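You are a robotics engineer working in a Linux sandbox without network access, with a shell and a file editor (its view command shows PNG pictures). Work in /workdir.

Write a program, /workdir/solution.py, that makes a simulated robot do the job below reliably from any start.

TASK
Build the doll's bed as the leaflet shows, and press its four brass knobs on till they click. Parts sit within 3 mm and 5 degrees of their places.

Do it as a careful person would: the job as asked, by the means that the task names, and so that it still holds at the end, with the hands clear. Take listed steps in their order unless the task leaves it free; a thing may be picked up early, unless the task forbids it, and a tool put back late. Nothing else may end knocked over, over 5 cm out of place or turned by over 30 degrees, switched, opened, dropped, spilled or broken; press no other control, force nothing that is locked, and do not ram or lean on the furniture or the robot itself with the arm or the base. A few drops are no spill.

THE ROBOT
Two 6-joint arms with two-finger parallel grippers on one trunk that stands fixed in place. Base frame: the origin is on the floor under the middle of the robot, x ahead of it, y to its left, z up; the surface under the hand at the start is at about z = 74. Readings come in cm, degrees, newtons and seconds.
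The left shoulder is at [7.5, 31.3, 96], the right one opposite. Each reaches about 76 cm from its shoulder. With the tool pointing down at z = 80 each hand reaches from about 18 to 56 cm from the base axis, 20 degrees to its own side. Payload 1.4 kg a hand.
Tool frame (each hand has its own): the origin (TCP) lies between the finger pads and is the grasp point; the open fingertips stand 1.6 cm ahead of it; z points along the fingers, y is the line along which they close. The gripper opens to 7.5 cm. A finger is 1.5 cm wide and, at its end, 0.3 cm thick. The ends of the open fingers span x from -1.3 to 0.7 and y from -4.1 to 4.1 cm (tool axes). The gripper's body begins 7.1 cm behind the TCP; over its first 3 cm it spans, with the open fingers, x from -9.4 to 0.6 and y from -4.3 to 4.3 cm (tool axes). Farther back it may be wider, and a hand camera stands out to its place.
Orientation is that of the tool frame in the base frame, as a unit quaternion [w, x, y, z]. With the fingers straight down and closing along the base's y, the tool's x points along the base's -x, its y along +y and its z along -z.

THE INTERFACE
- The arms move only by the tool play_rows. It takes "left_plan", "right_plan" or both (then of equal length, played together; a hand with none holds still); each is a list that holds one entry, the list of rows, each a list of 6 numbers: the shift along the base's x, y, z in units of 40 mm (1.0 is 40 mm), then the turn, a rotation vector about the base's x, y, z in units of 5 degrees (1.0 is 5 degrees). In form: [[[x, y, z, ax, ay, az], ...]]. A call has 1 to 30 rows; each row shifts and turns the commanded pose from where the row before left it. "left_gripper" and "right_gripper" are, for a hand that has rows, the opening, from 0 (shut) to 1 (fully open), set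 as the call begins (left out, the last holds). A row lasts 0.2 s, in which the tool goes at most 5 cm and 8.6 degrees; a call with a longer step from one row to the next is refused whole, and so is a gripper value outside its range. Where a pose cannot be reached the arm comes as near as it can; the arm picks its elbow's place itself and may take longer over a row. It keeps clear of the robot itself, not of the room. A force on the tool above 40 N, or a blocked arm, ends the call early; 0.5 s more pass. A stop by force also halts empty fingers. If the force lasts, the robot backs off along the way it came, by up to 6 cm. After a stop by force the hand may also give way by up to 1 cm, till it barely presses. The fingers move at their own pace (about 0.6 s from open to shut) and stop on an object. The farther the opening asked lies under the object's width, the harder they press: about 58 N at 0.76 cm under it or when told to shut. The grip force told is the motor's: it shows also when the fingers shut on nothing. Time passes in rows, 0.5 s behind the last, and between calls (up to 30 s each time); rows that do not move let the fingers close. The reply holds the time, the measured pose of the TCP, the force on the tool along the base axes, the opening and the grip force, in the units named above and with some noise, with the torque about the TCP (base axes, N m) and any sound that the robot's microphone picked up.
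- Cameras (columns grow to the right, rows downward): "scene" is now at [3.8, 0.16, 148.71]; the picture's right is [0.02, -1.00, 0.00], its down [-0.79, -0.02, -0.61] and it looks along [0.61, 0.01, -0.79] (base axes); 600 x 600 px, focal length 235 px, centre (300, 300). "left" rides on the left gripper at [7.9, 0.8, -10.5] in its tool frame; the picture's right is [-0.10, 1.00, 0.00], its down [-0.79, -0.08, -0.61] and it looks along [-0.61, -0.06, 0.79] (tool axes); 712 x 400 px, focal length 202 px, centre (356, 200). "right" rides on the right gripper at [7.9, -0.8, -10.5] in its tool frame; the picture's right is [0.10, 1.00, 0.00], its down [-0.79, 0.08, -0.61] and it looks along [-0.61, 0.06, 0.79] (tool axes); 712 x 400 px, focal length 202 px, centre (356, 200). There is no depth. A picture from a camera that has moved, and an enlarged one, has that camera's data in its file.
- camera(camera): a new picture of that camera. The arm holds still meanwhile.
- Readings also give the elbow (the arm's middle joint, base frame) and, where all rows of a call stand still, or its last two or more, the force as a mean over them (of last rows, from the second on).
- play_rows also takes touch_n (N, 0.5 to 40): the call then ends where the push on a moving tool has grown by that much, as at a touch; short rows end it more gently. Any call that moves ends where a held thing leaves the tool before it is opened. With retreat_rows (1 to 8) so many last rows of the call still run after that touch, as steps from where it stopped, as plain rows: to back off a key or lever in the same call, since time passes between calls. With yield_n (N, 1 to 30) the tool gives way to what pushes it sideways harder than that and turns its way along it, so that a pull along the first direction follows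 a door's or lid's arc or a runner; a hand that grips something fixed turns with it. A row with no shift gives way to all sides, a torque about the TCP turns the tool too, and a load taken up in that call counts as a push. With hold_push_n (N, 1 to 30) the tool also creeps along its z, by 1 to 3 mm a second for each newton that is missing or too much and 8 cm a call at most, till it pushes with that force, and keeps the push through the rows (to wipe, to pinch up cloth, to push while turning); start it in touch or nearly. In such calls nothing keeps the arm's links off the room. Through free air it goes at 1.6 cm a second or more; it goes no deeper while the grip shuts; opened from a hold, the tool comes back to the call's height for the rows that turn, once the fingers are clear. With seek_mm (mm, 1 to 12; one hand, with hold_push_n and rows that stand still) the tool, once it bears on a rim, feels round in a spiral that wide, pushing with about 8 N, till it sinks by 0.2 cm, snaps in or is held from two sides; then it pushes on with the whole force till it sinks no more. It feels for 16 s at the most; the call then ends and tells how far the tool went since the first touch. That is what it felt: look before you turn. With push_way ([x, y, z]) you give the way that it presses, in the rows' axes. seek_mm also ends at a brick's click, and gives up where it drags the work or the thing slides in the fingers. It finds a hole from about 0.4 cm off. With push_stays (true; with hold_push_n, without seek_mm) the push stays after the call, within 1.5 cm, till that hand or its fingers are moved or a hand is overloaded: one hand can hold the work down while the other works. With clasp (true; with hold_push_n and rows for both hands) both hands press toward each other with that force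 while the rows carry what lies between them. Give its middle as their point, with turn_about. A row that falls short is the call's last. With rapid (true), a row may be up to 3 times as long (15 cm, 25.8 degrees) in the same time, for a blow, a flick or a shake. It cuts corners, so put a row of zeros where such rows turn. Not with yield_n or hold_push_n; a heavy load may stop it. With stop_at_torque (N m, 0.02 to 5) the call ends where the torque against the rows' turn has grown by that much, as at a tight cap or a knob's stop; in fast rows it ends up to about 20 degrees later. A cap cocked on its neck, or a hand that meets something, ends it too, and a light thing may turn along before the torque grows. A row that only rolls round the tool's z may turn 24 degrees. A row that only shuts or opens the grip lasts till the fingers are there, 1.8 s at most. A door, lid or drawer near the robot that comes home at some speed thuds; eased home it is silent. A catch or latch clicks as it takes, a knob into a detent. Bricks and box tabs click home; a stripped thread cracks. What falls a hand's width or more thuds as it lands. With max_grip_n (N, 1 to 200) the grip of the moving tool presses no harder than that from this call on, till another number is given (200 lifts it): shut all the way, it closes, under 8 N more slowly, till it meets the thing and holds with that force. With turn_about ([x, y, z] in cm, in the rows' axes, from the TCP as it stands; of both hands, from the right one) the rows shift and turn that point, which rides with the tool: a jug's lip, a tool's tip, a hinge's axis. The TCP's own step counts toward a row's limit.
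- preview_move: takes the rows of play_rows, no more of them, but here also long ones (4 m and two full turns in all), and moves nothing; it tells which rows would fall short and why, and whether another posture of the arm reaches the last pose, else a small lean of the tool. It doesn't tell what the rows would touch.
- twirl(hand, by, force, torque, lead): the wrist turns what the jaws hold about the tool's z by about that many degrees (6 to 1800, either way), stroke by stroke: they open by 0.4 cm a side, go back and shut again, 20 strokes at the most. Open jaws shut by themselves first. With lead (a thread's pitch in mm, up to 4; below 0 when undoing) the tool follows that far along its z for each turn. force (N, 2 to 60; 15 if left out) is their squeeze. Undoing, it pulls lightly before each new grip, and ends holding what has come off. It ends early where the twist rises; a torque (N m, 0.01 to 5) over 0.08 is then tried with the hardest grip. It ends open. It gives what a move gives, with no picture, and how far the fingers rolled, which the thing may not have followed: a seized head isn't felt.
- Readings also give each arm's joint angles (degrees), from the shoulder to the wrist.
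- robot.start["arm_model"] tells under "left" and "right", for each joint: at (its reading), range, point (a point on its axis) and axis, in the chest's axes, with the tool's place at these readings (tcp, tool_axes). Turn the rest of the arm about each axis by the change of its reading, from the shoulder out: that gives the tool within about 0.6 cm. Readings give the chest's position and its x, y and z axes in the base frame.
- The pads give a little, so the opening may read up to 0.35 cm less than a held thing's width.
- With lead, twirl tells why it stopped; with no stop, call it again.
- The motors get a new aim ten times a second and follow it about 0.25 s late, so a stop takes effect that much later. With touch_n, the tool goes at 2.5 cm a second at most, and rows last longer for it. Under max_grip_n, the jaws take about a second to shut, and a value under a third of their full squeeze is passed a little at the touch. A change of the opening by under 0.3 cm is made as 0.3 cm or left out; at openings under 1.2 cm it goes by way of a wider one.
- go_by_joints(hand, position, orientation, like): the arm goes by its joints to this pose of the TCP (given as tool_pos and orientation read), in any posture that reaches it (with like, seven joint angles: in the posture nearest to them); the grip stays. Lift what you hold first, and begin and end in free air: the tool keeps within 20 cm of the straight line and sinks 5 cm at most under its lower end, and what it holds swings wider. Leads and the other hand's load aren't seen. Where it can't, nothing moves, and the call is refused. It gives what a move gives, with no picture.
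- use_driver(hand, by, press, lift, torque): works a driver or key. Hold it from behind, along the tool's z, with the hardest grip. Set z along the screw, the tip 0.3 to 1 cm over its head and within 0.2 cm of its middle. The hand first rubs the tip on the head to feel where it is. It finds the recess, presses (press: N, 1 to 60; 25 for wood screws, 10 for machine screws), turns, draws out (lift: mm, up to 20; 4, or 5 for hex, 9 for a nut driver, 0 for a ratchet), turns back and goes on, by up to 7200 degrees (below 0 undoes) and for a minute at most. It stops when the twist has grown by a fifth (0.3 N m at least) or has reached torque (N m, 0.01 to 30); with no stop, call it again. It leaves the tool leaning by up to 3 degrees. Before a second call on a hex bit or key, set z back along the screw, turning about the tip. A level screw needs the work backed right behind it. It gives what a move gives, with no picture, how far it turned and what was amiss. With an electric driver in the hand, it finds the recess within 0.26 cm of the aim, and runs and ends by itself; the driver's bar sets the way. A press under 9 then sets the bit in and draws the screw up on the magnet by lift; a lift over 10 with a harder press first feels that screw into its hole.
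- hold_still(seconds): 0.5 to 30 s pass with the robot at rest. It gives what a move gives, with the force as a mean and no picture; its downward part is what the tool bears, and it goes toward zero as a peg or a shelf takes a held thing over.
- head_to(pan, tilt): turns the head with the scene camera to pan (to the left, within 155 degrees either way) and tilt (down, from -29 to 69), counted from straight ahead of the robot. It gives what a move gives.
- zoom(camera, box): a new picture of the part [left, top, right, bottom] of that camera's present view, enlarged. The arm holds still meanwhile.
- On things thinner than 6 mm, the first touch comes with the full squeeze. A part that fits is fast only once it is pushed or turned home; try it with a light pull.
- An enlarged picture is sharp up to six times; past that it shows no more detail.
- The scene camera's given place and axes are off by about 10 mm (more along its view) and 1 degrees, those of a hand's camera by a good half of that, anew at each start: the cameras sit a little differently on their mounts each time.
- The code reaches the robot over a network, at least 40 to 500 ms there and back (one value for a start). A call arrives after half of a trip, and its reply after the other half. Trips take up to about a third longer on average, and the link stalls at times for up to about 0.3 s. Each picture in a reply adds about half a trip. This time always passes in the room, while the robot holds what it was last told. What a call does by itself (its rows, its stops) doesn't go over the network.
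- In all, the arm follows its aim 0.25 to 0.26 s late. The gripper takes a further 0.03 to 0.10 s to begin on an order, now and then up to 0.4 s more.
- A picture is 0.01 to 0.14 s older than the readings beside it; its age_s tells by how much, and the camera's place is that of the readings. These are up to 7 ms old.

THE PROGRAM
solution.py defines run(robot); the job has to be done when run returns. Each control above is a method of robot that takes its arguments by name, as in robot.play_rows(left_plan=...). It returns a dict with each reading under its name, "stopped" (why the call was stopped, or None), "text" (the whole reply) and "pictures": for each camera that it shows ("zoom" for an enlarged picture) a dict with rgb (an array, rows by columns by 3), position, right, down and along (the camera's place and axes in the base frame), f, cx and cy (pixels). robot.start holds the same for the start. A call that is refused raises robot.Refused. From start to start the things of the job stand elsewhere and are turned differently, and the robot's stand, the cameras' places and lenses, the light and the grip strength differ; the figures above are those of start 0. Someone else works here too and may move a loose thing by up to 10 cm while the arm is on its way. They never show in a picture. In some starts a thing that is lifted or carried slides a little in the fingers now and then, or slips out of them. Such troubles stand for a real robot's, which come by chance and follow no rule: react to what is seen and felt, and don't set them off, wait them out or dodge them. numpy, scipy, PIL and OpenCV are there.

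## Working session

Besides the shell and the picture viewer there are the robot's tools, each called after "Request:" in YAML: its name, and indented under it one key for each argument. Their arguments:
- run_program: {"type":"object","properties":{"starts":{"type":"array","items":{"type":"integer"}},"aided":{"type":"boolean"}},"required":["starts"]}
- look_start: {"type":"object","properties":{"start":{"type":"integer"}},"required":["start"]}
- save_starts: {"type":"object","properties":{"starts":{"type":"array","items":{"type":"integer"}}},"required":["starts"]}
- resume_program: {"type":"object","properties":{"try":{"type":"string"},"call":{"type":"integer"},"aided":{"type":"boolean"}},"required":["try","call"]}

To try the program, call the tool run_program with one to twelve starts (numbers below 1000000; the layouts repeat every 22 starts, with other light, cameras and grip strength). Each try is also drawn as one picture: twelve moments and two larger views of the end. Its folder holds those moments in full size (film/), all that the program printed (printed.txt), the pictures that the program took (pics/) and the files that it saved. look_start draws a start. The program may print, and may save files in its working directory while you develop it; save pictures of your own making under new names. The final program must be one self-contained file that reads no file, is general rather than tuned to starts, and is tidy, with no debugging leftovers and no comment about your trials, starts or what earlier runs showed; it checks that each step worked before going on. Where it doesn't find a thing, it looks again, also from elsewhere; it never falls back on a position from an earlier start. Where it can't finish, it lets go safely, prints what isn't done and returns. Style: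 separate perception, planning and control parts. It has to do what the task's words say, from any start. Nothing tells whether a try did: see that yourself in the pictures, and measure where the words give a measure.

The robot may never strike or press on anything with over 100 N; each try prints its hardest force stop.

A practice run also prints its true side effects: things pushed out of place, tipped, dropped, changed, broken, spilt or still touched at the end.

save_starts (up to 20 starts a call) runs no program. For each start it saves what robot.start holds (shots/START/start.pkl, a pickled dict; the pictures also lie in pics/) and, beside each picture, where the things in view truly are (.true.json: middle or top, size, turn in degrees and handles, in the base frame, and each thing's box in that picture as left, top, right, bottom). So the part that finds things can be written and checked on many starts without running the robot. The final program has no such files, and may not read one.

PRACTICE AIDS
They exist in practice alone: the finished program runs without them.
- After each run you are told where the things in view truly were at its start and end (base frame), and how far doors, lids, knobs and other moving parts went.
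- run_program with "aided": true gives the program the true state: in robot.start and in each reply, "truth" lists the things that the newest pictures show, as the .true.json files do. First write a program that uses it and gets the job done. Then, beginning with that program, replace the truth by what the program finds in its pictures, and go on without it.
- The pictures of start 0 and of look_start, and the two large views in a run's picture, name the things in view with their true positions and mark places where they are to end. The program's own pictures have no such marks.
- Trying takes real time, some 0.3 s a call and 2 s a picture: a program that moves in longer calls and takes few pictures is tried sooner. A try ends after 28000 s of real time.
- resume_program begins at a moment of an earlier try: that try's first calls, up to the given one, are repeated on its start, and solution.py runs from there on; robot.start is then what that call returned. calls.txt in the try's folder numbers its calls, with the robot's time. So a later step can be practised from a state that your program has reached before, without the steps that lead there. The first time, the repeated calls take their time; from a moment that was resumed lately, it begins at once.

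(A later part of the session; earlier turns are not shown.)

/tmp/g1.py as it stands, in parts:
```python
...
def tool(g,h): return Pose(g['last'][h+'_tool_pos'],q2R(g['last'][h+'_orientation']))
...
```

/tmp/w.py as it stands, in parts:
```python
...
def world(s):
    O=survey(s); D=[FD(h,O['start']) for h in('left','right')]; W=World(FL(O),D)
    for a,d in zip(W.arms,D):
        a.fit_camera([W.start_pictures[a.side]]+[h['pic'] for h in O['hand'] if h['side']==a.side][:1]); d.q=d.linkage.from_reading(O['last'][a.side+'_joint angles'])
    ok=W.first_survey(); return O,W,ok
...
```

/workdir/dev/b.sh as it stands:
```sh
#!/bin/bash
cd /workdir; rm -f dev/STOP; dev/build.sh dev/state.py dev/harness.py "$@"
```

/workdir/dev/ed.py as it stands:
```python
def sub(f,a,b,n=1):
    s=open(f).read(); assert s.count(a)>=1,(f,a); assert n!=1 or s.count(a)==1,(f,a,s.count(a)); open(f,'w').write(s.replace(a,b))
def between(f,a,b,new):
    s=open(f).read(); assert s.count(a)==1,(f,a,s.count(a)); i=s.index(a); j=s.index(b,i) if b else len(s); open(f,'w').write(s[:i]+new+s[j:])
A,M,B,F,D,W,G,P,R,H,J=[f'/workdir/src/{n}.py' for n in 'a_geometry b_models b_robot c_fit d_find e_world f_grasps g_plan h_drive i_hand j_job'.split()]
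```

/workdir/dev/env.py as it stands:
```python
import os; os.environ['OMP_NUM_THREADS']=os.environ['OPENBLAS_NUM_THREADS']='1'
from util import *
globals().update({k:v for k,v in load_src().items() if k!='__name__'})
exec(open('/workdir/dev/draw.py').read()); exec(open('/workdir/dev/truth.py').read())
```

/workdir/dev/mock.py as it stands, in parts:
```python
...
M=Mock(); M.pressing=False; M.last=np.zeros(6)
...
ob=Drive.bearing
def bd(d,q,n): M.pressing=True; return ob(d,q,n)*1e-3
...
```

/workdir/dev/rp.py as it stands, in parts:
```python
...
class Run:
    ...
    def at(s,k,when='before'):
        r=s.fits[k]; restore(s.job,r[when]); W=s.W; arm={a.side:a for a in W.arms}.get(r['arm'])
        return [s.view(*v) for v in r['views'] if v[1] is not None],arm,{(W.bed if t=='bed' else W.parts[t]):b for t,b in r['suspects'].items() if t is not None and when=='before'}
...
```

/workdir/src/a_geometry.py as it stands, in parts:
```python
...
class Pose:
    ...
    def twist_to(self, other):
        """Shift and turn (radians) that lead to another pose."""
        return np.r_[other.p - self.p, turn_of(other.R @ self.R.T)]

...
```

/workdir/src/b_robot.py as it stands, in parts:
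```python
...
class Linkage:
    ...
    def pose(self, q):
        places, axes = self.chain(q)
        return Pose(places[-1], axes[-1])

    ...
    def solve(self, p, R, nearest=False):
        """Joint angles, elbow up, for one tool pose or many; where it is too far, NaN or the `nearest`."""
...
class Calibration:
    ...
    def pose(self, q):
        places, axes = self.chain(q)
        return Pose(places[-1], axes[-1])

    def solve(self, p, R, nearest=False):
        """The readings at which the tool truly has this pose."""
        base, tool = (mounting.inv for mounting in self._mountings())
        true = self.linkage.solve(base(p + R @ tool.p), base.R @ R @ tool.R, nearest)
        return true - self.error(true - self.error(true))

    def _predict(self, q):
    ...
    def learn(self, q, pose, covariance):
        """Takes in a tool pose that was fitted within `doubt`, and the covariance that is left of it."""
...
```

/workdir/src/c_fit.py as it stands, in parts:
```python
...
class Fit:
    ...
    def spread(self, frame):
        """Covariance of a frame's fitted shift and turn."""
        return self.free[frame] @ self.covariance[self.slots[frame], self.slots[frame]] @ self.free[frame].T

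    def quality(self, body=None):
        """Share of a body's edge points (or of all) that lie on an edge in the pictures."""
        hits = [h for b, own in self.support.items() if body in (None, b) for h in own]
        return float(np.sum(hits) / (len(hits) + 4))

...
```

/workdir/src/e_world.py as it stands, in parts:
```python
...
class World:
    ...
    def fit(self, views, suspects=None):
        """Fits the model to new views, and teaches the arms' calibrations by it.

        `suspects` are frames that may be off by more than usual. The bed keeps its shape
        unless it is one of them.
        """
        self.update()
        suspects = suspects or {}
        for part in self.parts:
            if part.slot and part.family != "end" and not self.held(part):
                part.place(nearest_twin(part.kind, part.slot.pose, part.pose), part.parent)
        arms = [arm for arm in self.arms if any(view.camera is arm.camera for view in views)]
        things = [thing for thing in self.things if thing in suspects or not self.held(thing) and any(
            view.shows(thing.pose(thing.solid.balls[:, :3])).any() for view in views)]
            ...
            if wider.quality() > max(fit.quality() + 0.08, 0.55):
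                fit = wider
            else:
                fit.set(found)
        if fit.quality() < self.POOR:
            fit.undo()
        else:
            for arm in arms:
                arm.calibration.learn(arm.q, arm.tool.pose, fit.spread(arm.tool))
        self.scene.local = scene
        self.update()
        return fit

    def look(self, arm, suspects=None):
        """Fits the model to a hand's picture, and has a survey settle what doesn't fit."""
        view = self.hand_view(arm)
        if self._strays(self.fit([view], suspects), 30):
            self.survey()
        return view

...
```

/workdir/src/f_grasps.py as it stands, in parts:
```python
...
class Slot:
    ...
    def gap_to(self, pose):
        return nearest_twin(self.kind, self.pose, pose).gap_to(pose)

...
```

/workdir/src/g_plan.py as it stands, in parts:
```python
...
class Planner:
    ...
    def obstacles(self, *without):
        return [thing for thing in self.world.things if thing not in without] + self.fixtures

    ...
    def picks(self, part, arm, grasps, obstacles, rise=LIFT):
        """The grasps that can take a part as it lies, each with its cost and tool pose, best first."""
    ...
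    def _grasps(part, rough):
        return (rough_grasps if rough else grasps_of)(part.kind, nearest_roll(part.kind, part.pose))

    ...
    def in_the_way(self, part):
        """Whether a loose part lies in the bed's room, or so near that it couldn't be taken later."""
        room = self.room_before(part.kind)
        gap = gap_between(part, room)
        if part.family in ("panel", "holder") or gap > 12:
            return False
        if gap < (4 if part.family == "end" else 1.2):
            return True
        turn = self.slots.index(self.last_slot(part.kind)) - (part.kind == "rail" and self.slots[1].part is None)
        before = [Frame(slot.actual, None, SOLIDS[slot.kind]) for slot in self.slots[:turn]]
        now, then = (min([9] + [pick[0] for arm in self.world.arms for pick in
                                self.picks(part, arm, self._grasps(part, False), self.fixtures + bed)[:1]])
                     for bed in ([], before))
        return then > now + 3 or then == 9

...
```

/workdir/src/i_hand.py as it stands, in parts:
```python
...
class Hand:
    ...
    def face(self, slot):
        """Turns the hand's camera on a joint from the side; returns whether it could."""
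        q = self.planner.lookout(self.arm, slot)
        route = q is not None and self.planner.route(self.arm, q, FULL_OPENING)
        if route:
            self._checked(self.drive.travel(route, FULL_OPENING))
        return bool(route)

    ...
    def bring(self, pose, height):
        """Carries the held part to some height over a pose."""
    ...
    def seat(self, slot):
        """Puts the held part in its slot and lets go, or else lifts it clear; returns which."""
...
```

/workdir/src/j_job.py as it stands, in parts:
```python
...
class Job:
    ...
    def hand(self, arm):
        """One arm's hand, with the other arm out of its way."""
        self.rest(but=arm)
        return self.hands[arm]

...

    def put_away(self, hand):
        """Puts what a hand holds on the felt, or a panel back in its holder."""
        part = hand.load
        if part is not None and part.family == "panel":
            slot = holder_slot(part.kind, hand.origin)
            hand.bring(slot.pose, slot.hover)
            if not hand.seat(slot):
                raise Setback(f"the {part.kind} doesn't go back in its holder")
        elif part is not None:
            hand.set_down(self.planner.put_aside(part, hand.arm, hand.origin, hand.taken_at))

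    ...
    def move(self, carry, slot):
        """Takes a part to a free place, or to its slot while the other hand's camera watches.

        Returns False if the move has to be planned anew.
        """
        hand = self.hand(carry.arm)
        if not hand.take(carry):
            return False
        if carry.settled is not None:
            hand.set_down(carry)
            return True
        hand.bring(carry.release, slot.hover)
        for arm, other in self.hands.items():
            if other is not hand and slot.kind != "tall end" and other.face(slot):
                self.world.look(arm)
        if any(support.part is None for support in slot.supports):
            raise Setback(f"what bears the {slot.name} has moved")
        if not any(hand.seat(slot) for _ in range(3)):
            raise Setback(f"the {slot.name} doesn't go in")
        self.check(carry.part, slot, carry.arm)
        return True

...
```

```bash
cd /workdir && cat > /tmp/e2.py <<'E'
import sys; sys.path.insert(0,'dev')
from ed import *
sub(W,'''                arm.calibration.learn(arm.q, arm.tool.pose, fit.spread(arm.tool))
''','''                arm.calibration.learn(arm.q, arm.tool.pose, fit.spread(arm.tool))
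        for thing in things:
            if thing.parent is None and thing not in suspects and fit.quality(thing) < self.FAIR:
                thing.local = fit.start[thing] if thing in free else thing.local
''')
sub(W,'''            if thing.parent is None and thing not in suspects and fit.quality(thing) < self.FAIR:
                thing.local = fit.start[thing] if thing in free else thing.local
''','''            if thing.slot is None and thing not in suspects and fit.quality(thing) < self.FAIR:
                thing.local = fit.start[thing]
''')
sub(W,'''        `suspects` are frames that may be off by more than usual. The bed keeps its shape
        unless it is one of them.
''','''        `suspects` are frames that may be off by more than usual. The bed keeps its shape
        unless it is one of them, and a loose thing keeps its place unless it fits well.
''')
sub(J,'''            hand.bring(slot.pose, slot.hover)
            if not hand.seat(slot):''','''            hand.bring(slot.pose, slot.hover)
            self.watch(slot, hand)
            if not hand.seat(slot):''')
sub(J,'''        for arm, other in self.hands.items():
            if other is not hand and slot.kind != "tall end" and other.face(slot):
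                self.world.look(arm)
        if any(''','''        if slot.kind != "tall end":
            self.watch(slot, hand)
        if any(''')
sub(J,'''    def put_away(self, hand):''','''    def watch(self, slot, hand):
        """Has the other hand's camera watch the joint that one hand works at."""
        for arm, other in self.hands.items():
            if other is not hand and other.face(slot):
                self.world.look(arm)

    def put_away(self, hand):''')
sub(P,'''        now, then = (min([9] + [pick[0] for arm in self.world.arms for pick in
                                self.picks(part, arm, self._grasps(part, False), self.fixtures + bed)[:1]])''','''        fixed = self.obstacles(*self.world.parts)
        now, then = (min([9] + [pick[0] for arm in self.world.arms for pick in
                                self.picks(part, arm, self._grasps(part, False), fixed + bed)[:1]])''')
E
python /tmp/e2.py; echo '{"setbacks":7,"limit":2800}' > dev/cfg.json; dev/b.sh; cat dev/mock.py | head -90; cat dev/dryall.sh
```

```text
3347 solution.py
"""Runs solution.py (with harness) on a kinematic mock with blind, trusting perception."""
import sys,os; sys.path.insert(0,'/workdir/dev')
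import dry as D, numpy as np, pickle, json
s=int(sys.argv[1]); os.makedirs('/tmp/mock',exist_ok=True); os.chdir('/tmp/mock')
G={'__name__':'sol'}; exec(compile(open('/workdir/solution.py').read(),'/workdir/solution.py','exec'),G); globals().update(G)
st=pickle.load(open(f'/workdir/shots/{s}/start.pkl','rb')); rng=np.random.default_rng(0)
class Mock:
    Refused=RuntimeError
    def __init__(m):
        m.start=st; m.r={k:v for k,v in st.items() if k not in('pictures','arm_model')}; m.L={h:Linkage(st['arm_model'][h],st['chest position']) for h in('left','right')}
        m.q={h:L.from_reading(st[h+'_joint angles']) for h,L in m.L.items()}; m.cmd={h:m.L[h].pose(m.q[h]) for h in m.L}
    def to(m,h,pose):
        m.cmd[h]=pose; a=m.L[h].solve(pose.p,pose.R); assert np.isfinite(a).all(),'unreachable aim'
        F=Drive.FRICTION+Drive.FRICTION_BY_LOAD*np.abs(np.r_[0,m.L[h].levers(m.q[h]),0])+rng.normal(size=6)*Drive.SCATTER*.7; a=a-Drive.DROOP; m.q[h]=np.clip(m.q[h],a-F,a+F)
    def rep(m,dt,**k):
        m.r['time']+=dt
        for h,L in m.L.items():
            p=L.pose(m.q[h]); x,y,z,w=Rotation.from_matrix(p.R).as_quat(); a=np.zeros(7); a[L.LISTED]=m.q[h]*L.signs+L.UPRIGHT
            m.r.update({h+'_tool_pos':p.p.round(2),h+'_orientation':[w,x,y,z],h+'_joint angles':a.round(1)})
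        return {**m.r,'text':'','stopped':None,**k}
    def go_by_joints(m,hand,position,orientation,like):
        w,x,y,z=orientation; m.to(hand,Pose(position,Rotation.from_quat([x,y,z,w]).as_matrix())); return m.rep(1)
    def play_rows(m,**k):
        h='left' if 'left_plan' in k else 'right'; rows=k[h+'_plan'][0]; assert len(rows)<=30
        for r in np.array(rows):
            assert norm(r[:3])*4<=5 and norm(r[3:])*5<=8.6,r
            m.to(h,Pose(m.cmd[h].p+r[:3]*4,rot_vec(np.radians(r[3:]*5))@m.cmd[h].R))
        if h+'_gripper' in k: m.r[h+'_width']=k[h+'_gripper']*7.5 or m.width
        return m.rep(.2*len(rows)+.7,text='heard: snap' if m.pressing else '')
    def camera(m,camera): return m.rep(.2,pictures={camera:dict(st['pictures'][camera])})
    def zoom(m,camera,box):
        p=dict(st['pictures'][camera]); H_,W_=p['rgb'].shape[:2]; assert 0<=box[0]<box[2]<=W_ and 0<=box[1]<box[3]<=H_,box
        z=W_/(box[2]-box[0]); p.update(f=p['f']*z,cx=(p['cx']-box[0])*z,cy=(p['cy']-box[1])*z); return m.rep(.2,pictures={'zoom':p})
M=Mock(); M.pressing=False; M.last=np.zeros(6)
Fit.quality=lambda s,b=None:1.; Fit.search=lambda s,**k:1.
def refine(s,r=None): s.covariance=np.eye(len(s.x))*.1; return s
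Fit.refine=refine; Finder.identify=Finder.weigh=lambda s,k,p,*a:(1.,p); Finder.find=lambda *a,**k:[]; G['felt_colour']=lambda *a:np.zeros(3)
def first_survey(W):
    T=D.true_world(s); W.board.local=Pose(T.board.pose.p,T.board.pose.R); W.parts=[Part(p.kind,Pose(p.pose.p,p.pose.R)) for p in T.parts]; W.holder=Part('holder',Pose(T.holder.pose.p,T.holder.pose.R)); return True
World.first_survey=first_survey; World.survey=lambda W:None
oc=Hand._close_on
def cl(h,part,grasp,pick): M.width=grasp.width; oc(h,part,grasp,pick)
Hand._close_on=cl
ob=Drive.bearing
def bd(d,q,n): M.pressing=True; return ob(d,q,n)*1e-3
Drive.bearing=bd; og=Drive.grip
def gr(d,o): M.pressing=False; return og(d,o)
Drive.grip=gr; op=Hand.press
def pr(h,c,e): M.width=2.2; op(h,c,e)
Hand.press=pr; oc2=World.confirm
def cf(W,part,slot,arm):
    r=oc2(W,part,slot,arm)
    if slot.name in('slat 5','far knob of the short end') and r: e=H['job'].planner.slots[1].part; e.local=e.local@Pose((.3,0,0))
    return r
World.confirm=cf
G['run'](M)
cd /workdir; (python dev/dry.py 0 1 2 3 4 5 6 7 8 9 > /tmp/o1 2>&1 &  python dev/dry.py 10 11 12 13 14 15 16 17 18 19 > /tmp/o2 2>&1; wait); cat /tmp/o1 /tmp/o2
```

```bash
cd /workdir && python - <<'E'
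s=open('dev/mock.py').read()
s=s.replace("def bd(d,q,n): M.pressing=True; return ob(d,q,n)*1e-3","def bd(d,q,f,t): M.pressing=True; return ob(d,q,f*1e-3,t*1e-3)")
open('dev/mock.py','w').write(s)
E
(python dev/mock.py 3 > /tmp/o1 2>&1 &) ; sleep 1; time python /tmp/t72.py 2>&1 | head -3; cat > /tmp/t81.py <<'E'
import sys; sys.path.insert(0,'/workdir/dev')
from rp import *
np.set_printoptions(precision=2,suppress=True,linewidth=200)
r=Run('027_start72'); W=r.W
V,arm,S=r.at(114); p=arm.tool.pose; f=W.fit(V,S); print(f.quality(),p.gap_to(arm.tool.pose),arm.calibration.x[19:],np.linalg.eigvalsh(arm.calibration.P).min())
q=arm.q+5; P=arm.calibration.pose(q); print(arm.calibration.solve(P.p,P.R)-q)
c=arm.calibration; x,Pm,H=c._predict(c.looked_at); q=c.looked_at; x0=c.x.copy(); P0=c.pose(q); Hn=[]
for i in range(len(x)):
    c.x=x0.copy(); c.x[i]+=1e-3; Hn.append(P0.twist_to(c.pose(q))/1e-3)
print(np.abs(np.array(Hn).T-H).max(0))
E
python /tmp/t81.py; sleep 45; cat /tmp/o1
```

```text
doubt sd [0.13 0.16 0.18 0.44 0.52 0.33]
1 0.29 0.62 [ 0.19 -0.15  0.71 -4.05 -4.5   0.57] [ 0.02 -0.02  0.13 -1.4  -1.55  0.38] [('short panel', 0.75), ('tall end', 0.47), ('short end', 0.53), ('rail', 0.54), ('rail', 0.39), ('slat', 0.77), ('slat', 0.69), ('slat', 0.72), ('slat', 0.7)]
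2 0.36 0.67 [ 2.49  1.    0.02 -6.24 -2.27 -0.5 ] [ 0.33  0.19  0.02 -1.69 -1.14  0.34] [('short panel', 0.7), ('tall end', 0.63), ('short end', 0.6), ('rail', 0.56), ('rail', 0.49), ('slat', 0.68), ('slat', 0.81), ('slat', 0.74), ('slat', 0.8), ('slat', 0.77)]
0.6223184261640252 (0.48280364995911945, 2.1053181584710856) [-0.08 -1.04  0.04  0.01 -0.03  0.17 -0.37] 3.1713016949257996e-05
[ 0.  0.  0.  0.  0. -0.]
[0.   0.01 0.01 0.   0.   0.   0.   0.01 0.   0.   0.   0.   0.   0.   0.01 0.01 0.   0.   0.   0.   0.   0.   0.   0.01 0.   0.  ]
undone [] calls 767 pics 411 real 22 cpu 23
real	0m2.122s
user	0m1.844s
sys	0m0.221s
```

Request:
run_program:
  starts: [89,90,94,104,107,92,95,97,98,99,100,102]
  aided: true

```text
start 89: the program ran to its end; ended at 2032 s after 1258 calls; force stops 0; side effects: none; picture: runs/035_start89/film.png
truly, at the start (base frame, cm): short bed end middle [60.4, -25.1, 81.5], turned -85.0 degrees; side rail middle [52.5, 15.5, 76.4], turned 0.0 degrees; side rail middle [52.5, 20.2, 76.4], turned 0.0 degrees; bed slat middle [37.3, 31.8, 75.6], turned -112.0 degrees; bed slat middle [44.7, 31.0, 75.6], turned -90.0 degrees; bed slat middle [49.9, 31.0, 75.6], turned -90.0 degrees; bed slat middle [55.1, 31.0, 75.6], turned -90.0 degrees; bed slat middle [67.7, 29.1, 75.6], turned 85.0 degrees; tall heart panel middle [53.5, -41.0, 81.0], turned -90.0 degrees; short heart panel middle [53.5, -36.0, 78.5], turned -90.0 degrees; bed knob middle [41.4, -14.7, 76.0], turned 25.0 degrees; bed knob middle [34.4, -41.1, 75.1], turned 84.0 degrees; bed knob middle [56.9, -16.8, 76.0], turned 53.0 degrees; bed knob middle [44.5, -28.5, 76.0], turned 48.0 degrees; panel holder middle [53.5, -38.5, 76.3], turned -90.0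 degrees
truly, at the end (base frame, cm): short bed end middle [46.9, -18.8, 81.5], turned -89.0 degrees; side rail middle [40.8, -5.5, 80.9], turned -89.0 degrees; side rail middle [52.4, -5.2, 80.9], turned 91.0 degrees; bed slat middle [46.4, 4.2, 82.0], turned -179.0 degrees; bed slat middle [46.4, -0.6, 82.0], turned -179.0 degrees; bed slat middle [46.7, -10.1, 82.0], turned -179.0 degrees; bed slat middle [46.8, -14.9, 82.0], turned -179.0 degrees; bed slat middle [46.5, -5.3, 82.0], turned 1.0 degrees; tall heart panel middle [46.4, 8.1, 87.9], turned -89.0 degrees; short heart panel middle [46.9, -18.8, 85.4], turned -89.0 degrees; bed knob middle [55.4, -18.6, 88.8], turned -100.0 degrees; bed knob middle [38.4, -19.0, 88.8], turned -158.0 degrees; bed knob middle [54.8, 8.2, 92.9], turned -163.0 degrees; bed knob middle [37.8, 8.0, 92.8], turned 158.0 degrees
undone ["the far knob of the tall end hasn't clicked"] calls 1258 pics 588 real 3310 cpu 258

start 90: the program ran to its end; ended at 1700 s after 1131 calls; force stops 0; side effects: none; picture: runs/035_start90/film.png
truly, at the start (base frame, cm): short bed end middle [60.2, -22.0, 81.5], turned 5.0 degrees; side rail middle [52.5, 15.5, 76.4], turned 0.0 degrees; side rail middle [52.5, 20.2, 76.4], turned 0.0 degrees; bed slat middle [39.5, 31.0, 75.6], turned -90.0 degrees; bed slat middle [48.2, 40.8, 74.7], turned 176.0 degrees; bed slat middle [49.9, 31.0, 75.6], turned -90.0 degrees; bed slat middle [55.1, 31.0, 75.6], turned -90.0 degrees; bed slat middle [68.2, 34.7, 75.6], turned -23.0 degrees; tall heart panel middle [53.5, -41.0, 81.0], turned -90.0 degrees; short heart panel middle [53.5, -36.0, 78.5], turned -90.0 degrees; bed knob middle [41.0, 9.0, 76.0], turned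 104.0 degrees; bed knob middle [39.9, -16.2, 76.0], turned 84.0 degrees; bed knob middle [50.9, -3.3, 76.0], turned -44.0 degrees; bed knob middle [37.9, -12.0, 76.0], turned -18.0 degrees; green felt board middle [54.0, -5.0, 74.4], turned -90.0 degrees
truly, at the end (base frame, cm): short bed end middle [46.2, -19.1, 81.5], turned 90.0 degrees; side rail middle [40.4, -5.6, 80.9], turned -90.0 degrees; side rail middle [52.1, -5.6, 80.9], turned 90.0 degrees; bed slat middle [46.3, 4.0, 82.0], turned 180.0 degrees; bed slat middle [46.2, -5.6, 82.0], turned -180.0 degrees; bed slat middle [46.2, -15.2, 82.0], turned 0.0 degrees; bed slat middle [46.3, -0.8, 82.0], turned -180.0 degrees; bed slat middle [46.3, -10.4, 82.0], turned 0.0 degrees; tall heart panel middle [46.3, 7.9, 87.9], turned -90.0 degrees; short heart panel middle [46.3, -19.1, 85.4], turned -90.0 degrees; bed knob middle [37.7, -19.1, 88.8], turned 111.0 degrees; bed knob middle [54.8, 7.9, 92.8], turned 179.0 degrees; bed knob middle [37.8, 7.9, 92.8], turned 158.0 degrees; bed knob middle [54.7, -19.1, 88.8], turned -139.0 degrees
undone [] calls 1131 pics 560 real 2668 cpu 251

start 94: the program ran to its end; ended at 1364 s after 951 calls; force stops 0; side effects: none; picture: runs/035_start94/film.png
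truly, at the start (base frame, cm): short bed end middle [52.6, 1.7, 81.5], turned 136.0 degrees; side rail middle [60.3, 49.5, 76.4], turned 89.0 degrees; side rail middle [47.5, 30.2, 76.4], turned 0.0 degrees; bed slat middle [48.6, 47.9, 75.6], turned 119.0 degrees; bed slat middle [39.7, 41.0, 75.6], turned -90.0 degrees; bed slat middle [46.0, 25.0, 75.6], turned -172.0 degrees; bed slat middle [29.7, 14.7, 74.7], turned 92.0 degrees; bed slat middle [55.3, 41.0, 75.6], turned -90.0 degrees; tall heart panel middle [48.5, -31.0, 81.0], turned -90.0 degrees; short heart panel middle [48.5, -26.0, 78.5], turned -90.0 degrees; bed knob middle [31.3, -20.8, 76.0], turned -22.0 degrees; bed knob middle [48.2, -10.2, 76.0], turned -86.0 degrees; bed knob middle [34.5, -13.7, 76.0], turned 74.0 degrees; bed knob middle [29.5, -32.4, 75.1], turned 127.0 degrees; panel holder middle [48.5, -28.5, 76.3], turned -90.0 degrees; green felt board middle [49.0, 5.0, 74.4], turned -90.0 degrees
truly, at the end (base frame, cm): short bed end middle [41.9, -11.7, 81.5], turned 92.0 degrees; side rail middle [35.8, 1.6, 80.9], turned 92.0 degrees; side rail middle [47.4, 2.0, 80.9], turned -89.0 degrees; bed slat middle [41.7, -3.0, 82.0], turned -178.0 degrees; bed slat middle [41.4, 11.4, 82.0], turned -178.0 degrees; bed slat middle [41.5, 6.6, 82.0], turned -178.0 degrees; bed slat middle [41.8, -7.8, 82.0], turned -178.0 degrees; bed slat middle [41.6, 1.8, 82.0], turned -178.0 degrees; tall heart panel middle [41.3, 15.2, 87.9], turned -88.0 degrees; short heart panel middle [42.0, -11.7, 85.4], turned -88.0 degrees; bed knob middle [32.7, 15.0, 92.8], turned -82.0 degrees; bed knob middle [49.7, 15.5, 92.8], turned -98.0 degrees; bed knob middle [50.4, -11.5, 88.8], turned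 168.0 degrees; bed knob middle [33.4, -11.9, 88.8], turned -135.0 degrees; tall bed end middle [41.2, 15.3, 83.5], turned -88.0 degrees
undone [] calls 951 pics 481 real 2206 cpu 213

start 104: the program ran to its end; ended at 1542 s after 1058 calls; force stops 0; side effects: none; picture: runs/035_start104/film.png
truly, at the start (base frame, cm): short bed end middle [39.5, -42.7, 81.5], turned 78.0 degrees; side rail middle [47.8, -13.3, 76.4], turned 174.0 degrees; side rail middle [47.5, 5.2, 76.4], turned 0.0 degrees; bed slat middle [34.3, 21.1, 75.6], turned 84.0 degrees; bed slat middle [39.7, 16.0, 75.6], turned -90.0 degrees; bed slat middle [44.9, 16.0, 75.6], turned -90.0 degrees; bed slat middle [61.5, 16.6, 75.6], turned 79.0 degrees; bed slat middle [55.3, 16.0, 75.6], turned -90.0 degrees; tall heart panel middle [48.5, -56.0, 81.0], turned -90.0 degrees; short heart panel middle [48.5, -51.0, 78.5], turned -90.0 degrees; bed knob middle [35.5, -5.4, 76.0], turned 178.0 degrees; bed knob middle [40.4, -34.4, 76.0], turned 106.0 degrees; bed knob middle [38.8, -27.6, 76.0], turned -82.0 degrees; green felt board middle [49.0, -20.0, 74.4], turned -90.0 degrees; tall bed end middle [56.0, -6.5, 83.5], turned -90.0 degrees; panel holder middle [48.5, -53.5, 76.3], turned -90.0 degrees
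truly, at the end (base frame, cm): short bed end middle [41.3, -29.6, 81.5], turned 90.0 degrees; side rail middle [47.2, -16.1, 80.9], turned -90.0 degrees; side rail middle [35.6, -16.1, 80.9], turned 90.0 degrees; bed slat middle [41.5, -6.5, 82.0], turned 180.0 degrees; bed slat middle [41.4, -25.7, 82.0], turned 180.0 degrees; bed slat middle [41.4, -11.3, 82.0], turned 0.0 degrees; bed slat middle [41.5, -16.1, 82.0], turned 180.0 degrees; bed slat middle [41.3, -20.9, 82.0], turned 0.0 degrees; tall heart panel middle [41.4, -2.7, 87.9], turned -90.0 degrees; short heart panel middle [41.2, -29.6, 85.4], turned -90.0 degrees; bed knob middle [32.9, -2.6, 92.8], turned -134.0 degrees; bed knob middle [49.8, -29.7, 88.8], turned -174.0 degrees; bed knob middle [49.9, -2.6, 92.8], turned -139.0 degrees; bed knob middle [32.8, -29.6, 88.8], turned -82.0 degrees
undone [] calls 1058 pics 530 real 2567 cpu 229

start 107: the program ran to its end; ended at 1414 s after 985 calls; force stops 0; side effects: none; picture: runs/035_start107/film.png
truly, at the start (base frame, cm): short bed end middle [58.6, -12.7, 81.5], turned -47.0 degrees; side rail middle [52.5, 25.5, 76.4], turned 0.0 degrees; side rail middle [69.8, 30.2, 76.4], turned -6.0 degrees; bed slat middle [35.3, 44.5, 75.4], turned -82.0 degrees; bed slat middle [44.7, 41.0, 75.6], turned -90.0 degrees; bed slat middle [48.7, 47.5, 75.6], turned 91.0 degrees; bed slat middle [55.1, 41.0, 75.6], turned -90.0 degrees; bed slat middle [67.4, 36.3, 75.6], turned 171.0 degrees; tall heart panel middle [53.5, -31.0, 81.0], turned -90.0 degrees; short heart panel middle [53.5, -26.0, 78.5], turned -90.0 degrees; bed knob middle [37.9, -2.5, 76.0], turned -101.0 degrees; bed knob middle [42.0, -16.6, 76.0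], turned -120.0 degrees; bed knob middle [45.9, -1.4, 76.0], turned 41.0 degrees; bed knob middle [47.2, -40.7, 75.1], turned -94.0 degrees; panel holder middle [53.5, -28.5, 76.3], turned -90.0 degrees; tall bed end middle [61.0, 18.5, 83.5], turned -90.0 degrees
truly, at the end (base frame, cm): short bed end middle [46.3, -13.4, 81.5], turned -90.0 degrees; side rail middle [52.1, 0.1, 80.9], turned 90.0 degrees; side rail middle [40.5, 0.0, 80.9], turned -90.0 degrees; bed slat middle [46.3, -4.8, 82.0], turned -180.0 degrees; bed slat middle [46.3, 9.7, 82.0], turned -180.0 degrees; bed slat middle [46.3, -9.5, 82.0], turned 0.0 degrees; bed slat middle [46.2, 4.8, 82.0], turned -180.0 degrees; bed slat middle [46.3, 0.0, 82.0], turned -180.0 degrees; tall heart panel middle [46.3, 13.5, 87.9], turned -90.0 degrees; short heart panel middle [46.4, -13.5, 85.4], turned -90.0 degrees; bed knob middle [37.8, 13.5, 92.8], turned -143.0 degrees; bed knob middle [54.8, 13.5, 92.8], turned -123.0 degrees; bed knob middle [54.8, -13.4, 88.8], turned -116.0 degrees; bed knob middle [37.8, -13.5, 88.8], turned 132.0 degrees
undone [] calls 985 pics 489 real 2288 cpu 216

start 92: the program ran to its end; ended at 1170 s after 851 calls; force stops 0; side effects: none; picture: runs/035_start92/film.png
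truly, at the start (base frame, cm): short bed end middle [39.7, -21.5, 81.5], turned 15.0 degrees; side rail middle [47.5, 10.5, 76.4], turned 0.0 degrees; side rail middle [47.5, 15.2, 76.4], turned 0.0 degrees; bed slat middle [36.4, 32.2, 75.6], turned 82.0 degrees; bed slat middle [36.6, 2.2, 75.6], turned -140.0 degrees; bed slat middle [42.0, 30.9, 75.6], turned -96.0 degrees; bed slat middle [63.1, 25.9, 75.6], turned -128.0 degrees; bed slat middle [55.3, 26.0, 75.6], turned -90.0 degrees; tall heart panel middle [48.5, -46.0, 81.0], turned -90.0 degrees; short heart panel middle [48.5, -41.0, 78.5], turned -90.0 degrees; bed knob middle [33.6, -50.8, 76.0], turned -90.0 degrees; bed knob middle [37.7, -55.9, 75.1], turned 76.0 degrees; bed knob middle [28.8, -17.1, 75.1], turned 173.0 degrees; bed knob middle [31.6, -27.8, 76.0], turned -25.0 degrees; green felt board middle [49.0, -10.0, 74.4], turned -90.0 degrees; tall bed end middle [56.0, 3.5, 83.5], turned -90.0 degrees
truly, at the end (base frame, cm): short bed end middle [41.4, -25.4, 81.5], turned 91.0 degrees; side rail middle [47.2, -11.8, 80.9], turned 90.0 degrees; side rail middle [35.5, -11.9, 80.9], turned -90.0 degrees; bed slat middle [41.3, -21.5, 82.0], turned 0.0 degrees; bed slat middle [41.2, -2.3, 82.0], turned -179.0 degrees; bed slat middle [41.3, -7.0, 82.0], turned -179.0 degrees; bed slat middle [41.3, -11.9, 82.0], turned -179.0 degrees; bed slat middle [41.4, -16.7, 82.0], turned 1.0 degrees; tall heart panel middle [41.3, 1.6, 87.9], turned -90.0 degrees; short heart panel middle [41.4, -25.4, 85.4], turned -89.0 degrees; bed knob middle [32.8, 1.6, 92.8], turned 180.0 degrees; bed knob middle [49.9, -25.3, 88.8], turned -153.0 degrees; bed knob middle [49.8, 1.7, 92.8], turned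 134.0 degrees; bed knob middle [32.9, -25.5, 88.8], turned -135.0 degrees
undone [] calls 851 pics 435 real 1873 cpu 207

start 95: the program ran to its end; ended at 1181 s after 837 calls; force stops 0; side effects: none; picture: runs/035_start95/film.png
truly, at the start (base frame, cm): short bed end middle [50.0, -21.5, 81.5], turned -90.0 degrees; side rail middle [51.3, -3.8, 76.4], turned -131.0 degrees; side rail middle [51.7, 24.9, 76.4], turned 7.0 degrees; bed slat middle [34.2, 4.9, 75.6], turned 63.0 degrees; bed slat middle [63.2, 37.8, 75.6], turned 93.0 degrees; bed slat middle [35.7, 39.3, 75.6], turned 64.0 degrees; bed slat middle [42.7, 19.5, 75.6], turned -177.0 degrees; bed slat middle [55.3, 36.0, 75.6], turned -90.0 degrees; tall heart panel middle [48.5, -36.0, 81.0], turned -90.0 degrees; short heart panel middle [48.5, -31.0, 78.5], turned -90.0 degrees; bed knob middle [29.4, -20.3, 75.1], turned 12.0 degrees; bed knob middle [29.0, -43.0, 75.1], turned 137.0 degrees; bed knob middle [37.0, -14.5, 76.0], turned -150.0 degrees; bed knob middle [50.8, -47.7, 75.1], turned -106.0 degrees; panel holder middle [48.5, -33.5, 76.3], turned -90.0 degrees; green felt board middle [49.0, 0.0, 74.4], turned -90.0 degrees
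truly, at the end (base frame, cm): short bed end middle [41.1, -19.7, 81.5], turned -90.0 degrees; side rail middle [47.0, -6.3, 80.9], turned -91.0 degrees; side rail middle [35.4, -6.3, 80.9], turned -90.0 degrees; bed slat middle [41.2, -1.5, 82.0], turned 180.0 degrees; bed slat middle [41.1, -6.3, 82.0], turned 0.0 degrees; bed slat middle [41.2, 3.3, 82.0], turned 0.0 degrees; bed slat middle [41.1, -15.9, 82.0], turned 180.0 degrees; bed slat middle [41.1, -11.1, 82.0], turned 180.0 degrees; tall heart panel middle [41.3, 7.1, 87.9], turned -90.0 degrees; short heart panel middle [41.0, -19.7, 85.4], turned -90.0 degrees; bed knob middle [32.8, 7.2, 92.8], turned 99.0 degrees; bed knob middle [49.6, -19.8, 88.8], turned -72.0 degrees; bed knob middle [49.8, 7.1, 92.8], turned -120.0 degrees; bed knob middle [32.6, -19.7, 88.8], turned 34.0 degrees
undone [] calls 837 pics 435 real 1899 cpu 196

start 97: the program ran to its end; ended at 1459 s after 963 calls; force stops 0; side effects: none; picture: runs/035_start97/film.png
truly, at the start (base frame, cm): short bed end middle [50.6, -16.2, 81.5], turned -105.0 degrees; side rail middle [52.5, 25.5, 76.4], turned 0.0 degrees; side rail middle [52.5, 30.2, 76.4], turned 0.0 degrees; bed slat middle [39.5, 41.0, 75.6], turned -90.0 degrees; bed slat middle [44.7, 41.0, 75.6], turned -90.0 degrees; bed slat middle [42.8, 16.0, 75.6], turned 174.0 degrees; bed slat middle [55.1, 41.0, 75.6], turned -90.0 degrees; bed slat middle [65.5, 48.4, 75.6], turned 44.0 degrees; tall heart panel middle [53.5, -31.0, 81.0], turned -90.0 degrees; short heart panel middle [53.5, -26.0, 78.5], turned -90.0 degrees; bed knob middle [53.8, -1.1, 76.0], turned 159.0 degrees; bed knob middle [40.0, 8.3, 76.0], turned -7.0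 degrees; bed knob middle [42.1, -29.1, 76.0], turned -62.0 degrees; bed knob middle [48.6, -40.8, 75.1], turned -115.0 degrees; tall bed end middle [61.0, 18.5, 83.5], turned -90.0 degrees; green felt board middle [54.0, 5.0, 74.4], turned -90.0 degrees
truly, at the end (base frame, cm): short bed end middle [46.5, -11.7, 81.5], turned -89.0 degrees; side rail middle [40.7, 1.7, 80.9], turned -90.0 degrees; side rail middle [52.3, 1.8, 80.9], turned 90.0 degrees; bed slat middle [46.3, 11.4, 82.0], turned -179.0 degrees; bed slat middle [46.5, -7.8, 82.0], turned -179.0 degrees; bed slat middle [46.4, 6.6, 82.0], turned -179.0 degrees; bed slat middle [46.5, -3.1, 82.0], turned -179.0 degrees; bed slat middle [46.5, 1.8, 82.0], turned 1.0 degrees; tall heart panel middle [46.4, 15.2, 87.9], turned -89.0 degrees; short heart panel middle [46.6, -11.7, 85.4], turned -89.0 degrees; bed knob middle [55.0, -11.6, 88.8], turned -118.0 degrees; bed knob middle [54.9, 15.3, 92.8], turned -152.0 degrees; bed knob middle [37.9, 15.2, 92.8], turned -137.0 degrees; bed knob middle [38.0, -11.8, 88.8], turned -163.0 degrees
undone [] calls 963 pics 458 real 2252 cpu 201

start 98: the program ran to its end; ended at 1287 s after 861 calls; force stops 0; side effects: none; picture: runs/035_start98/film.png
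truly, at the start (base frame, cm): short bed end middle [43.7, -10.5, 81.5], turned 112.0 degrees; side rail middle [47.5, 10.5, 76.4], turned 0.0 degrees; side rail middle [54.8, 16.1, 76.4], turned -3.0 degrees; bed slat middle [29.1, 34.1, 75.0], turned 82.0 degrees; bed slat middle [39.7, 26.0, 75.6], turned -90.0 degrees; bed slat middle [62.4, 31.3, 75.6], turned -102.0 degrees; bed slat middle [50.1, 26.0, 75.6], turned -90.0 degrees; bed slat middle [45.8, 27.2, 75.6], turned -93.0 degrees; tall heart panel middle [48.5, -46.0, 81.0], turned -90.0 degrees; short heart panel middle [48.5, -41.0, 78.5], turned -90.0 degrees; bed knob middle [29.7, -34.4, 75.3], turned -137.0 degrees; bed knob middle [61.8, -27.6, 76.0], turned 177.0 degrees; bed knob middle [29.6, -7.1, 75.1], turned -101.0 degrees; bed knob middle [29.7, -15.6, 75.1], turned 115.0 degrees; panel holder middle [48.5, -43.5, 76.3], turned -90.0 degrees; green felt board middle [49.0, -10.0, 74.4], turned -90.0 degrees
truly, at the end (base frame, cm): short bed end middle [41.2, -25.5, 81.5], turned 90.0 degrees; side rail middle [47.0, -12.1, 80.9], turned 90.0 degrees; side rail middle [35.3, -12.0, 80.9], turned -90.0 degrees; bed slat middle [41.1, -16.8, 82.0], turned 180.0 degrees; bed slat middle [41.1, -2.4, 82.0], turned 0.0 degrees; bed slat middle [41.1, -12.0, 82.0], turned 180.0 degrees; bed slat middle [41.2, -7.2, 82.0], turned 0.0 degrees; bed slat middle [41.2, -21.6, 82.0], turned 0.0 degrees; tall heart panel middle [41.1, 1.4, 87.9], turned -90.0 degrees; short heart panel middle [41.3, -25.6, 85.4], turned -91.0 degrees; bed knob middle [49.7, -25.6, 88.8], turned -135.0 degrees; bed knob middle [32.6, 1.5, 92.8], turned 169.0 degrees; bed knob middle [32.7, -25.5, 88.8], turned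 -105.0 degrees; bed knob middle [49.6, 1.5, 92.8], turned -140.0 degrees
undone [] calls 861 pics 423 real 1966 cpu 206

start 99: the program ran to its end; ended at 1632 s after 963 calls; force stops 0; side effects: none; picture: runs/035_start99/film.png
truly, at the start (base frame, cm): short bed end middle [59.9, -5.2, 81.5], turned -80.0 degrees; side rail middle [47.5, 30.5, 76.4], turned 0.0 degrees; side rail middle [47.5, 35.2, 76.4], turned 0.0 degrees; bed slat middle [43.5, 52.3, 75.6], turned -88.0 degrees; bed slat middle [39.0, 47.3, 75.6], turned -86.0 degrees; bed slat middle [61.3, 47.5, 75.6], turned 102.0 degrees; bed slat middle [50.1, 46.0, 75.6], turned -90.0 degrees; bed slat middle [55.3, 46.0, 75.6], turned -90.0 degrees; tall heart panel middle [48.5, -26.0, 81.0], turned -90.0 degrees; short heart panel middle [48.5, -21.0, 78.5], turned -90.0 degrees; bed knob middle [29.2, 17.8, 75.1], turned -14.0 degrees; bed knob middle [34.5, 17.7, 76.0], turned -130.0 degrees; bed knob middle [41.5, -6.0, 76.0], turned 134.0 degrees; bed knob middle [31.8, 0.7, 76.0], turned -51.0 degrees; panel holder middle [48.5, -23.5, 76.3], turned -90.0 degrees; tall bed end middle [56.0, 23.5, 83.5], turned -90.0 degrees
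truly, at the end (base frame, cm): short bed end middle [41.4, -13.0, 81.5], turned -90.0 degrees; side rail middle [47.2, 0.5, 80.9], turned -90.0 degrees; side rail middle [35.6, 0.5, 80.9], turned -90.0 degrees; bed slat middle [41.4, -9.1, 82.0], turned -180.0 degrees; bed slat middle [41.4, 10.1, 82.0], turned -180.0 degrees; bed slat middle [41.4, 0.5, 82.0], turned 0.0 degrees; bed slat middle [41.4, 5.3, 82.0], turned -180.0 degrees; bed slat middle [41.4, -4.3, 82.0], turned -180.0 degrees; tall heart panel middle [41.4, 14.0, 87.9], turned -90.0 degrees; short heart panel middle [41.4, -13.0, 85.4], turned -90.0 degrees; bed knob middle [32.9, -13.0, 88.8], turned 133.0 degrees; bed knob middle [32.9, 13.9, 92.8], turned -137.0 degrees; bed knob middle [49.9, -13.0, 88.8], turned -117.0 degrees; bed knob middle [49.9, 14.0, 92.8], turned -166.0 degrees
undone [] calls 963 pics 491 real 2480 cpu 208

start 100: the program ran to its end; ended at 1458 s after 989 calls; force stops 0; side effects: none; picture: runs/035_start100/film.png
truly, at the start (base frame, cm): short bed end middle [44.5, -13.7, 81.5], turned 103.0 degrees; side rail middle [52.5, 15.5, 76.4], turned 0.0 degrees; side rail middle [52.5, 20.2, 76.4], turned 0.0 degrees; bed slat middle [37.5, 38.0, 75.6], turned -69.0 degrees; bed slat middle [45.9, 5.5, 75.6], turned 85.0 degrees; bed slat middle [62.5, 40.3, 74.7], turned 0.0 degrees; bed slat middle [63.4, 30.8, 75.6], turned -9.0 degrees; bed slat middle [45.4, 29.6, 75.6], turned 103.0 degrees; tall heart panel middle [53.5, -41.0, 81.0], turned -90.0 degrees; short heart panel middle [53.5, -36.0, 78.5], turned -90.0 degrees; bed knob middle [57.6, -2.5, 76.0], turned -26.0 degrees; bed knob middle [57.0, -15.5, 76.0], turned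 -13.0 degrees; bed knob middle [36.2, -2.4, 76.0], turned -144.0 degrees; bed knob middle [39.9, -34.7, 76.0], turned -160.0 degrees; panel holder middle [53.5, -38.5, 76.3], turned -90.0 degrees; green felt board middle [54.0, -5.0, 74.4], turned -90.0 degrees
truly, at the end (base frame, cm): short bed end middle [46.3, -19.0, 81.5], turned 91.0 degrees; side rail middle [40.5, -5.5, 80.9], turned -90.0 degrees; side rail middle [52.1, -5.5, 80.9], turned 90.0 degrees; bed slat middle [46.2, 4.1, 82.0], turned 1.0 degrees; bed slat middle [46.3, -0.7, 82.0], turned -179.0 degrees; bed slat middle [46.2, -5.5, 82.0], turned 0.0 degrees; bed slat middle [46.3, -10.3, 82.0], turned 1.0 degrees; bed slat middle [46.3, -15.1, 82.0], turned 0.0 degrees; tall heart panel middle [46.3, 7.9, 87.9], turned -90.0 degrees; short heart panel middle [46.4, -19.0, 85.4], turned -90.0 degrees; bed knob middle [37.7, 7.9, 92.8], turned -30.0 degrees; bed knob middle [37.8, -19.1, 88.8], turned -157.0 degrees; bed knob middle [54.7, 8.0, 92.8], turned -141.0 degrees; bed knob middle [54.8, -18.9, 88.8], turned -140.0 degrees
undone [] calls 989 pics 489 real 2373 cpu 225

start 102: the program ran to its end; ended at 1601 s after 1046 calls; force stops 0; side effects: none; picture: runs/035_start102/film.png
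truly, at the start (base frame, cm): short bed end middle [53.4, -4.6, 81.5], turned -141.0 degrees; side rail middle [52.5, 30.5, 76.4], turned 0.0 degrees; side rail middle [52.5, 35.2, 76.4], turned 0.0 degrees; bed slat middle [40.5, 20.4, 75.6], turned -33.0 degrees; bed slat middle [43.7, 47.7, 75.6], turned -102.0 degrees; bed slat middle [49.9, 46.0, 75.6], turned -90.0 degrees; bed slat middle [55.1, 46.0, 75.6], turned -90.0 degrees; bed slat middle [67.1, 42.0, 75.6], turned 166.0 degrees; tall heart panel middle [53.5, -26.0, 81.0], turned -90.0 degrees; short heart panel middle [53.5, -21.0, 78.5], turned -90.0 degrees; bed knob middle [58.0, -38.1, 75.1], turned 81.0 degrees; bed knob middle [42.3, 0.8, 76.0], turned 167.0 degrees; bed knob middle [41.4, -9.2, 76.0], turned 110.0 degrees; bed knob middle [40.6, -20.8, 76.0], turned 176.0 degrees; panel holder middle [53.5, -23.5, 76.3], turned -90.0 degrees; green felt board middle [54.0, 10.0, 74.4], turned -90.0 degrees
truly, at the end (base frame, cm): short bed end middle [46.7, -11.1, 81.5], turned -90.0 degrees; side rail middle [40.7, 2.3, 80.9], turned -89.0 degrees; side rail middle [52.3, 2.5, 80.9], turned 91.0 degrees; bed slat middle [46.3, 12.0, 82.0], turned 1.0 degrees; bed slat middle [46.7, -7.2, 82.0], turned -179.0 degrees; bed slat middle [46.4, 7.2, 82.0], turned -179.0 degrees; bed slat middle [46.7, -2.4, 82.0], turned -179.0 degrees; bed slat middle [46.4, 2.4, 82.0], turned -179.0 degrees; tall heart panel middle [46.3, 15.9, 87.9], turned -89.0 degrees; short heart panel middle [46.7, -11.1, 85.4], turned -90.0 degrees; bed knob middle [37.7, 15.8, 92.8], turned 96.0 degrees; bed knob middle [54.7, 16.1, 92.8], turned -76.0 degrees; bed knob middle [38.2, -11.1, 88.8], turned -130.0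 degrees; bed knob middle [55.2, -11.0, 88.8], turned -142.0 degrees
undone [] calls 1046 pics 524 real 2551 cpu 228
```

```bash
cd /workdir; cp -r src bak/src_035; grep -c "" runs/035_*/log.txt >/dev/null; grep -H "SETBACK" runs/035_*/log.txt | sed 's/runs.035_//; s/.log.txt//' | cut -c1-150; echo; for d in runs/035_*; do echo -n "$(basename $d): "; grep "PRESS" $d/log.txt | awk '{ if ($3=="PRESS") printf "%s %s L%s ", substr($4,1,12),$7,$9; else printf "-> %s | ", $4}'; echo; done
```

```text
start100: 830 1230.3    SETBACK the knob isn't where it was
start102: 582  921.3    SETBACK the tall panel isn't where it was
start102: 978 1490.5   SETBACK no knob was within reach
start104: 409  625.2    SETBACK the slat isn't where it was
start104: 986 1425.3   SETBACK no knob was within reach
start90:  73  164.2    SETBACK the tall end left the fingers
start90: 404  661.8    SETBACK the slat left the fingers
start94: 874 1252.4   SETBACK no knob was within reach
start97: 171  288.1    SETBACK the rail left the fingers
start97: 183  311.3    SETBACK the rail left the fingers
start97: 433  696.6    SETBACK the slat isn't where it was
start98: 776 1133.4   SETBACK no knob was within reach
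start99: 390  704.5    SETBACK the slat isn't where it was

035_start100: (55.59,7.43, left L35 -> 1 | (55.89,-19.5 right L19 -> 2 | (38.60,7.29, left L10 -> 3 | (38.82,-19.8 right L10 -> 4 | 
035_start102: (52.78,16.74 left L26 -> 1 | (53.60,-10.4 right L26 -> 2 | (35.77,16.04 left L10 -> 3 | (36.41,-10.6 right L10 -> 4 | 
035_start104: (50.59,-3.16 right L28 -> 0 | (50.66,-3.25 right L26 -> 0 | (50.79,-3.27 right L26 -> 0 | (50.81,-3.27 right L26 -> 1 | (50.29,-30.3 right L9 -> 2 | (33.65,-2.94 right L11 -> 3 | (33.23,-30.0 right L11 -> 4 | 
035_start107: (53.30,14.21 left L26 -> 1 | (53.65,-12.7 right L21 -> 2 | (36.21,14.11 left L10 -> 3 | (36.59,-13.0 right L10 -> 4 | 
035_start89: (54.62,8.99, left L35 -> 0 | (54.71,8.97, left L34 -> 0 | (54.73,8.96, left L34 -> 0 | (54.80,8.96, left L35 -> 0 | (54.80,8.95, left L34 -> 0 | (54.90,8.90, left L34 -> 0 | (54.91,8.90, left L34 -> 0 | (55.78,-18.1 right L20 -> 1 | (37.92,8.22, left L10 -> 1 | (37.97,8.27, left L10 -> 1 | (37.95,8.28, left L10 -> 2 | (38.81,-18.7 right L10 -> 3 | 
035_start90: (56.04,8.98, left L27 -> 1 | (56.61,-18.1 right L15 -> 2 | (39.04,8.65, left L11 -> 3 | (39.54,-18.3 right L10 -> 4 | 
035_start92: (50.76,1.24, left L26 -> 1 | (50.73,-25.9 right L11 -> 2 | (33.71,1.11, left L10 -> 3 | (33.69,-25.9 right L10 -> 4 | 
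035_start94: (49.41,14.00 left L15 -> 1 | (49.44,-12.9 right L15 -> 2 | (32.36,13.90 left L10 -> 3 | (32.48,-13.1 right L10 -> 4 | 
035_start95: (50.48,6.90, left L20 -> 1 | (50.29,-20.2 right L11 -> 2 | (33.44,6.95, left L10 -> 3 | (33.22,-20.0 right L10 -> 4 | 
035_start97: (54.25,15.02 left L28 -> 1 | (54.48,-12.0 right L26 -> 2 | (37.36,14.95 left L9 -> 3 | (37.39,-12.1 right L9 -> 4 | 
035_start98: (50.69,0.94, left L28 -> 1 | (50.48,-26.1 right L10 -> 2 | (33.67,1.20, left L10 -> 3 | (33.40,-25.8 right L10 -> 4 | 
035_start99: (50.69,14.99 left L15 -> 1 | (50.67,-11.9 right L15 -> 2 | (33.63,15.09 left L10 -> 3 | (33.66,-12.0 right L10 -> 4 | 
```

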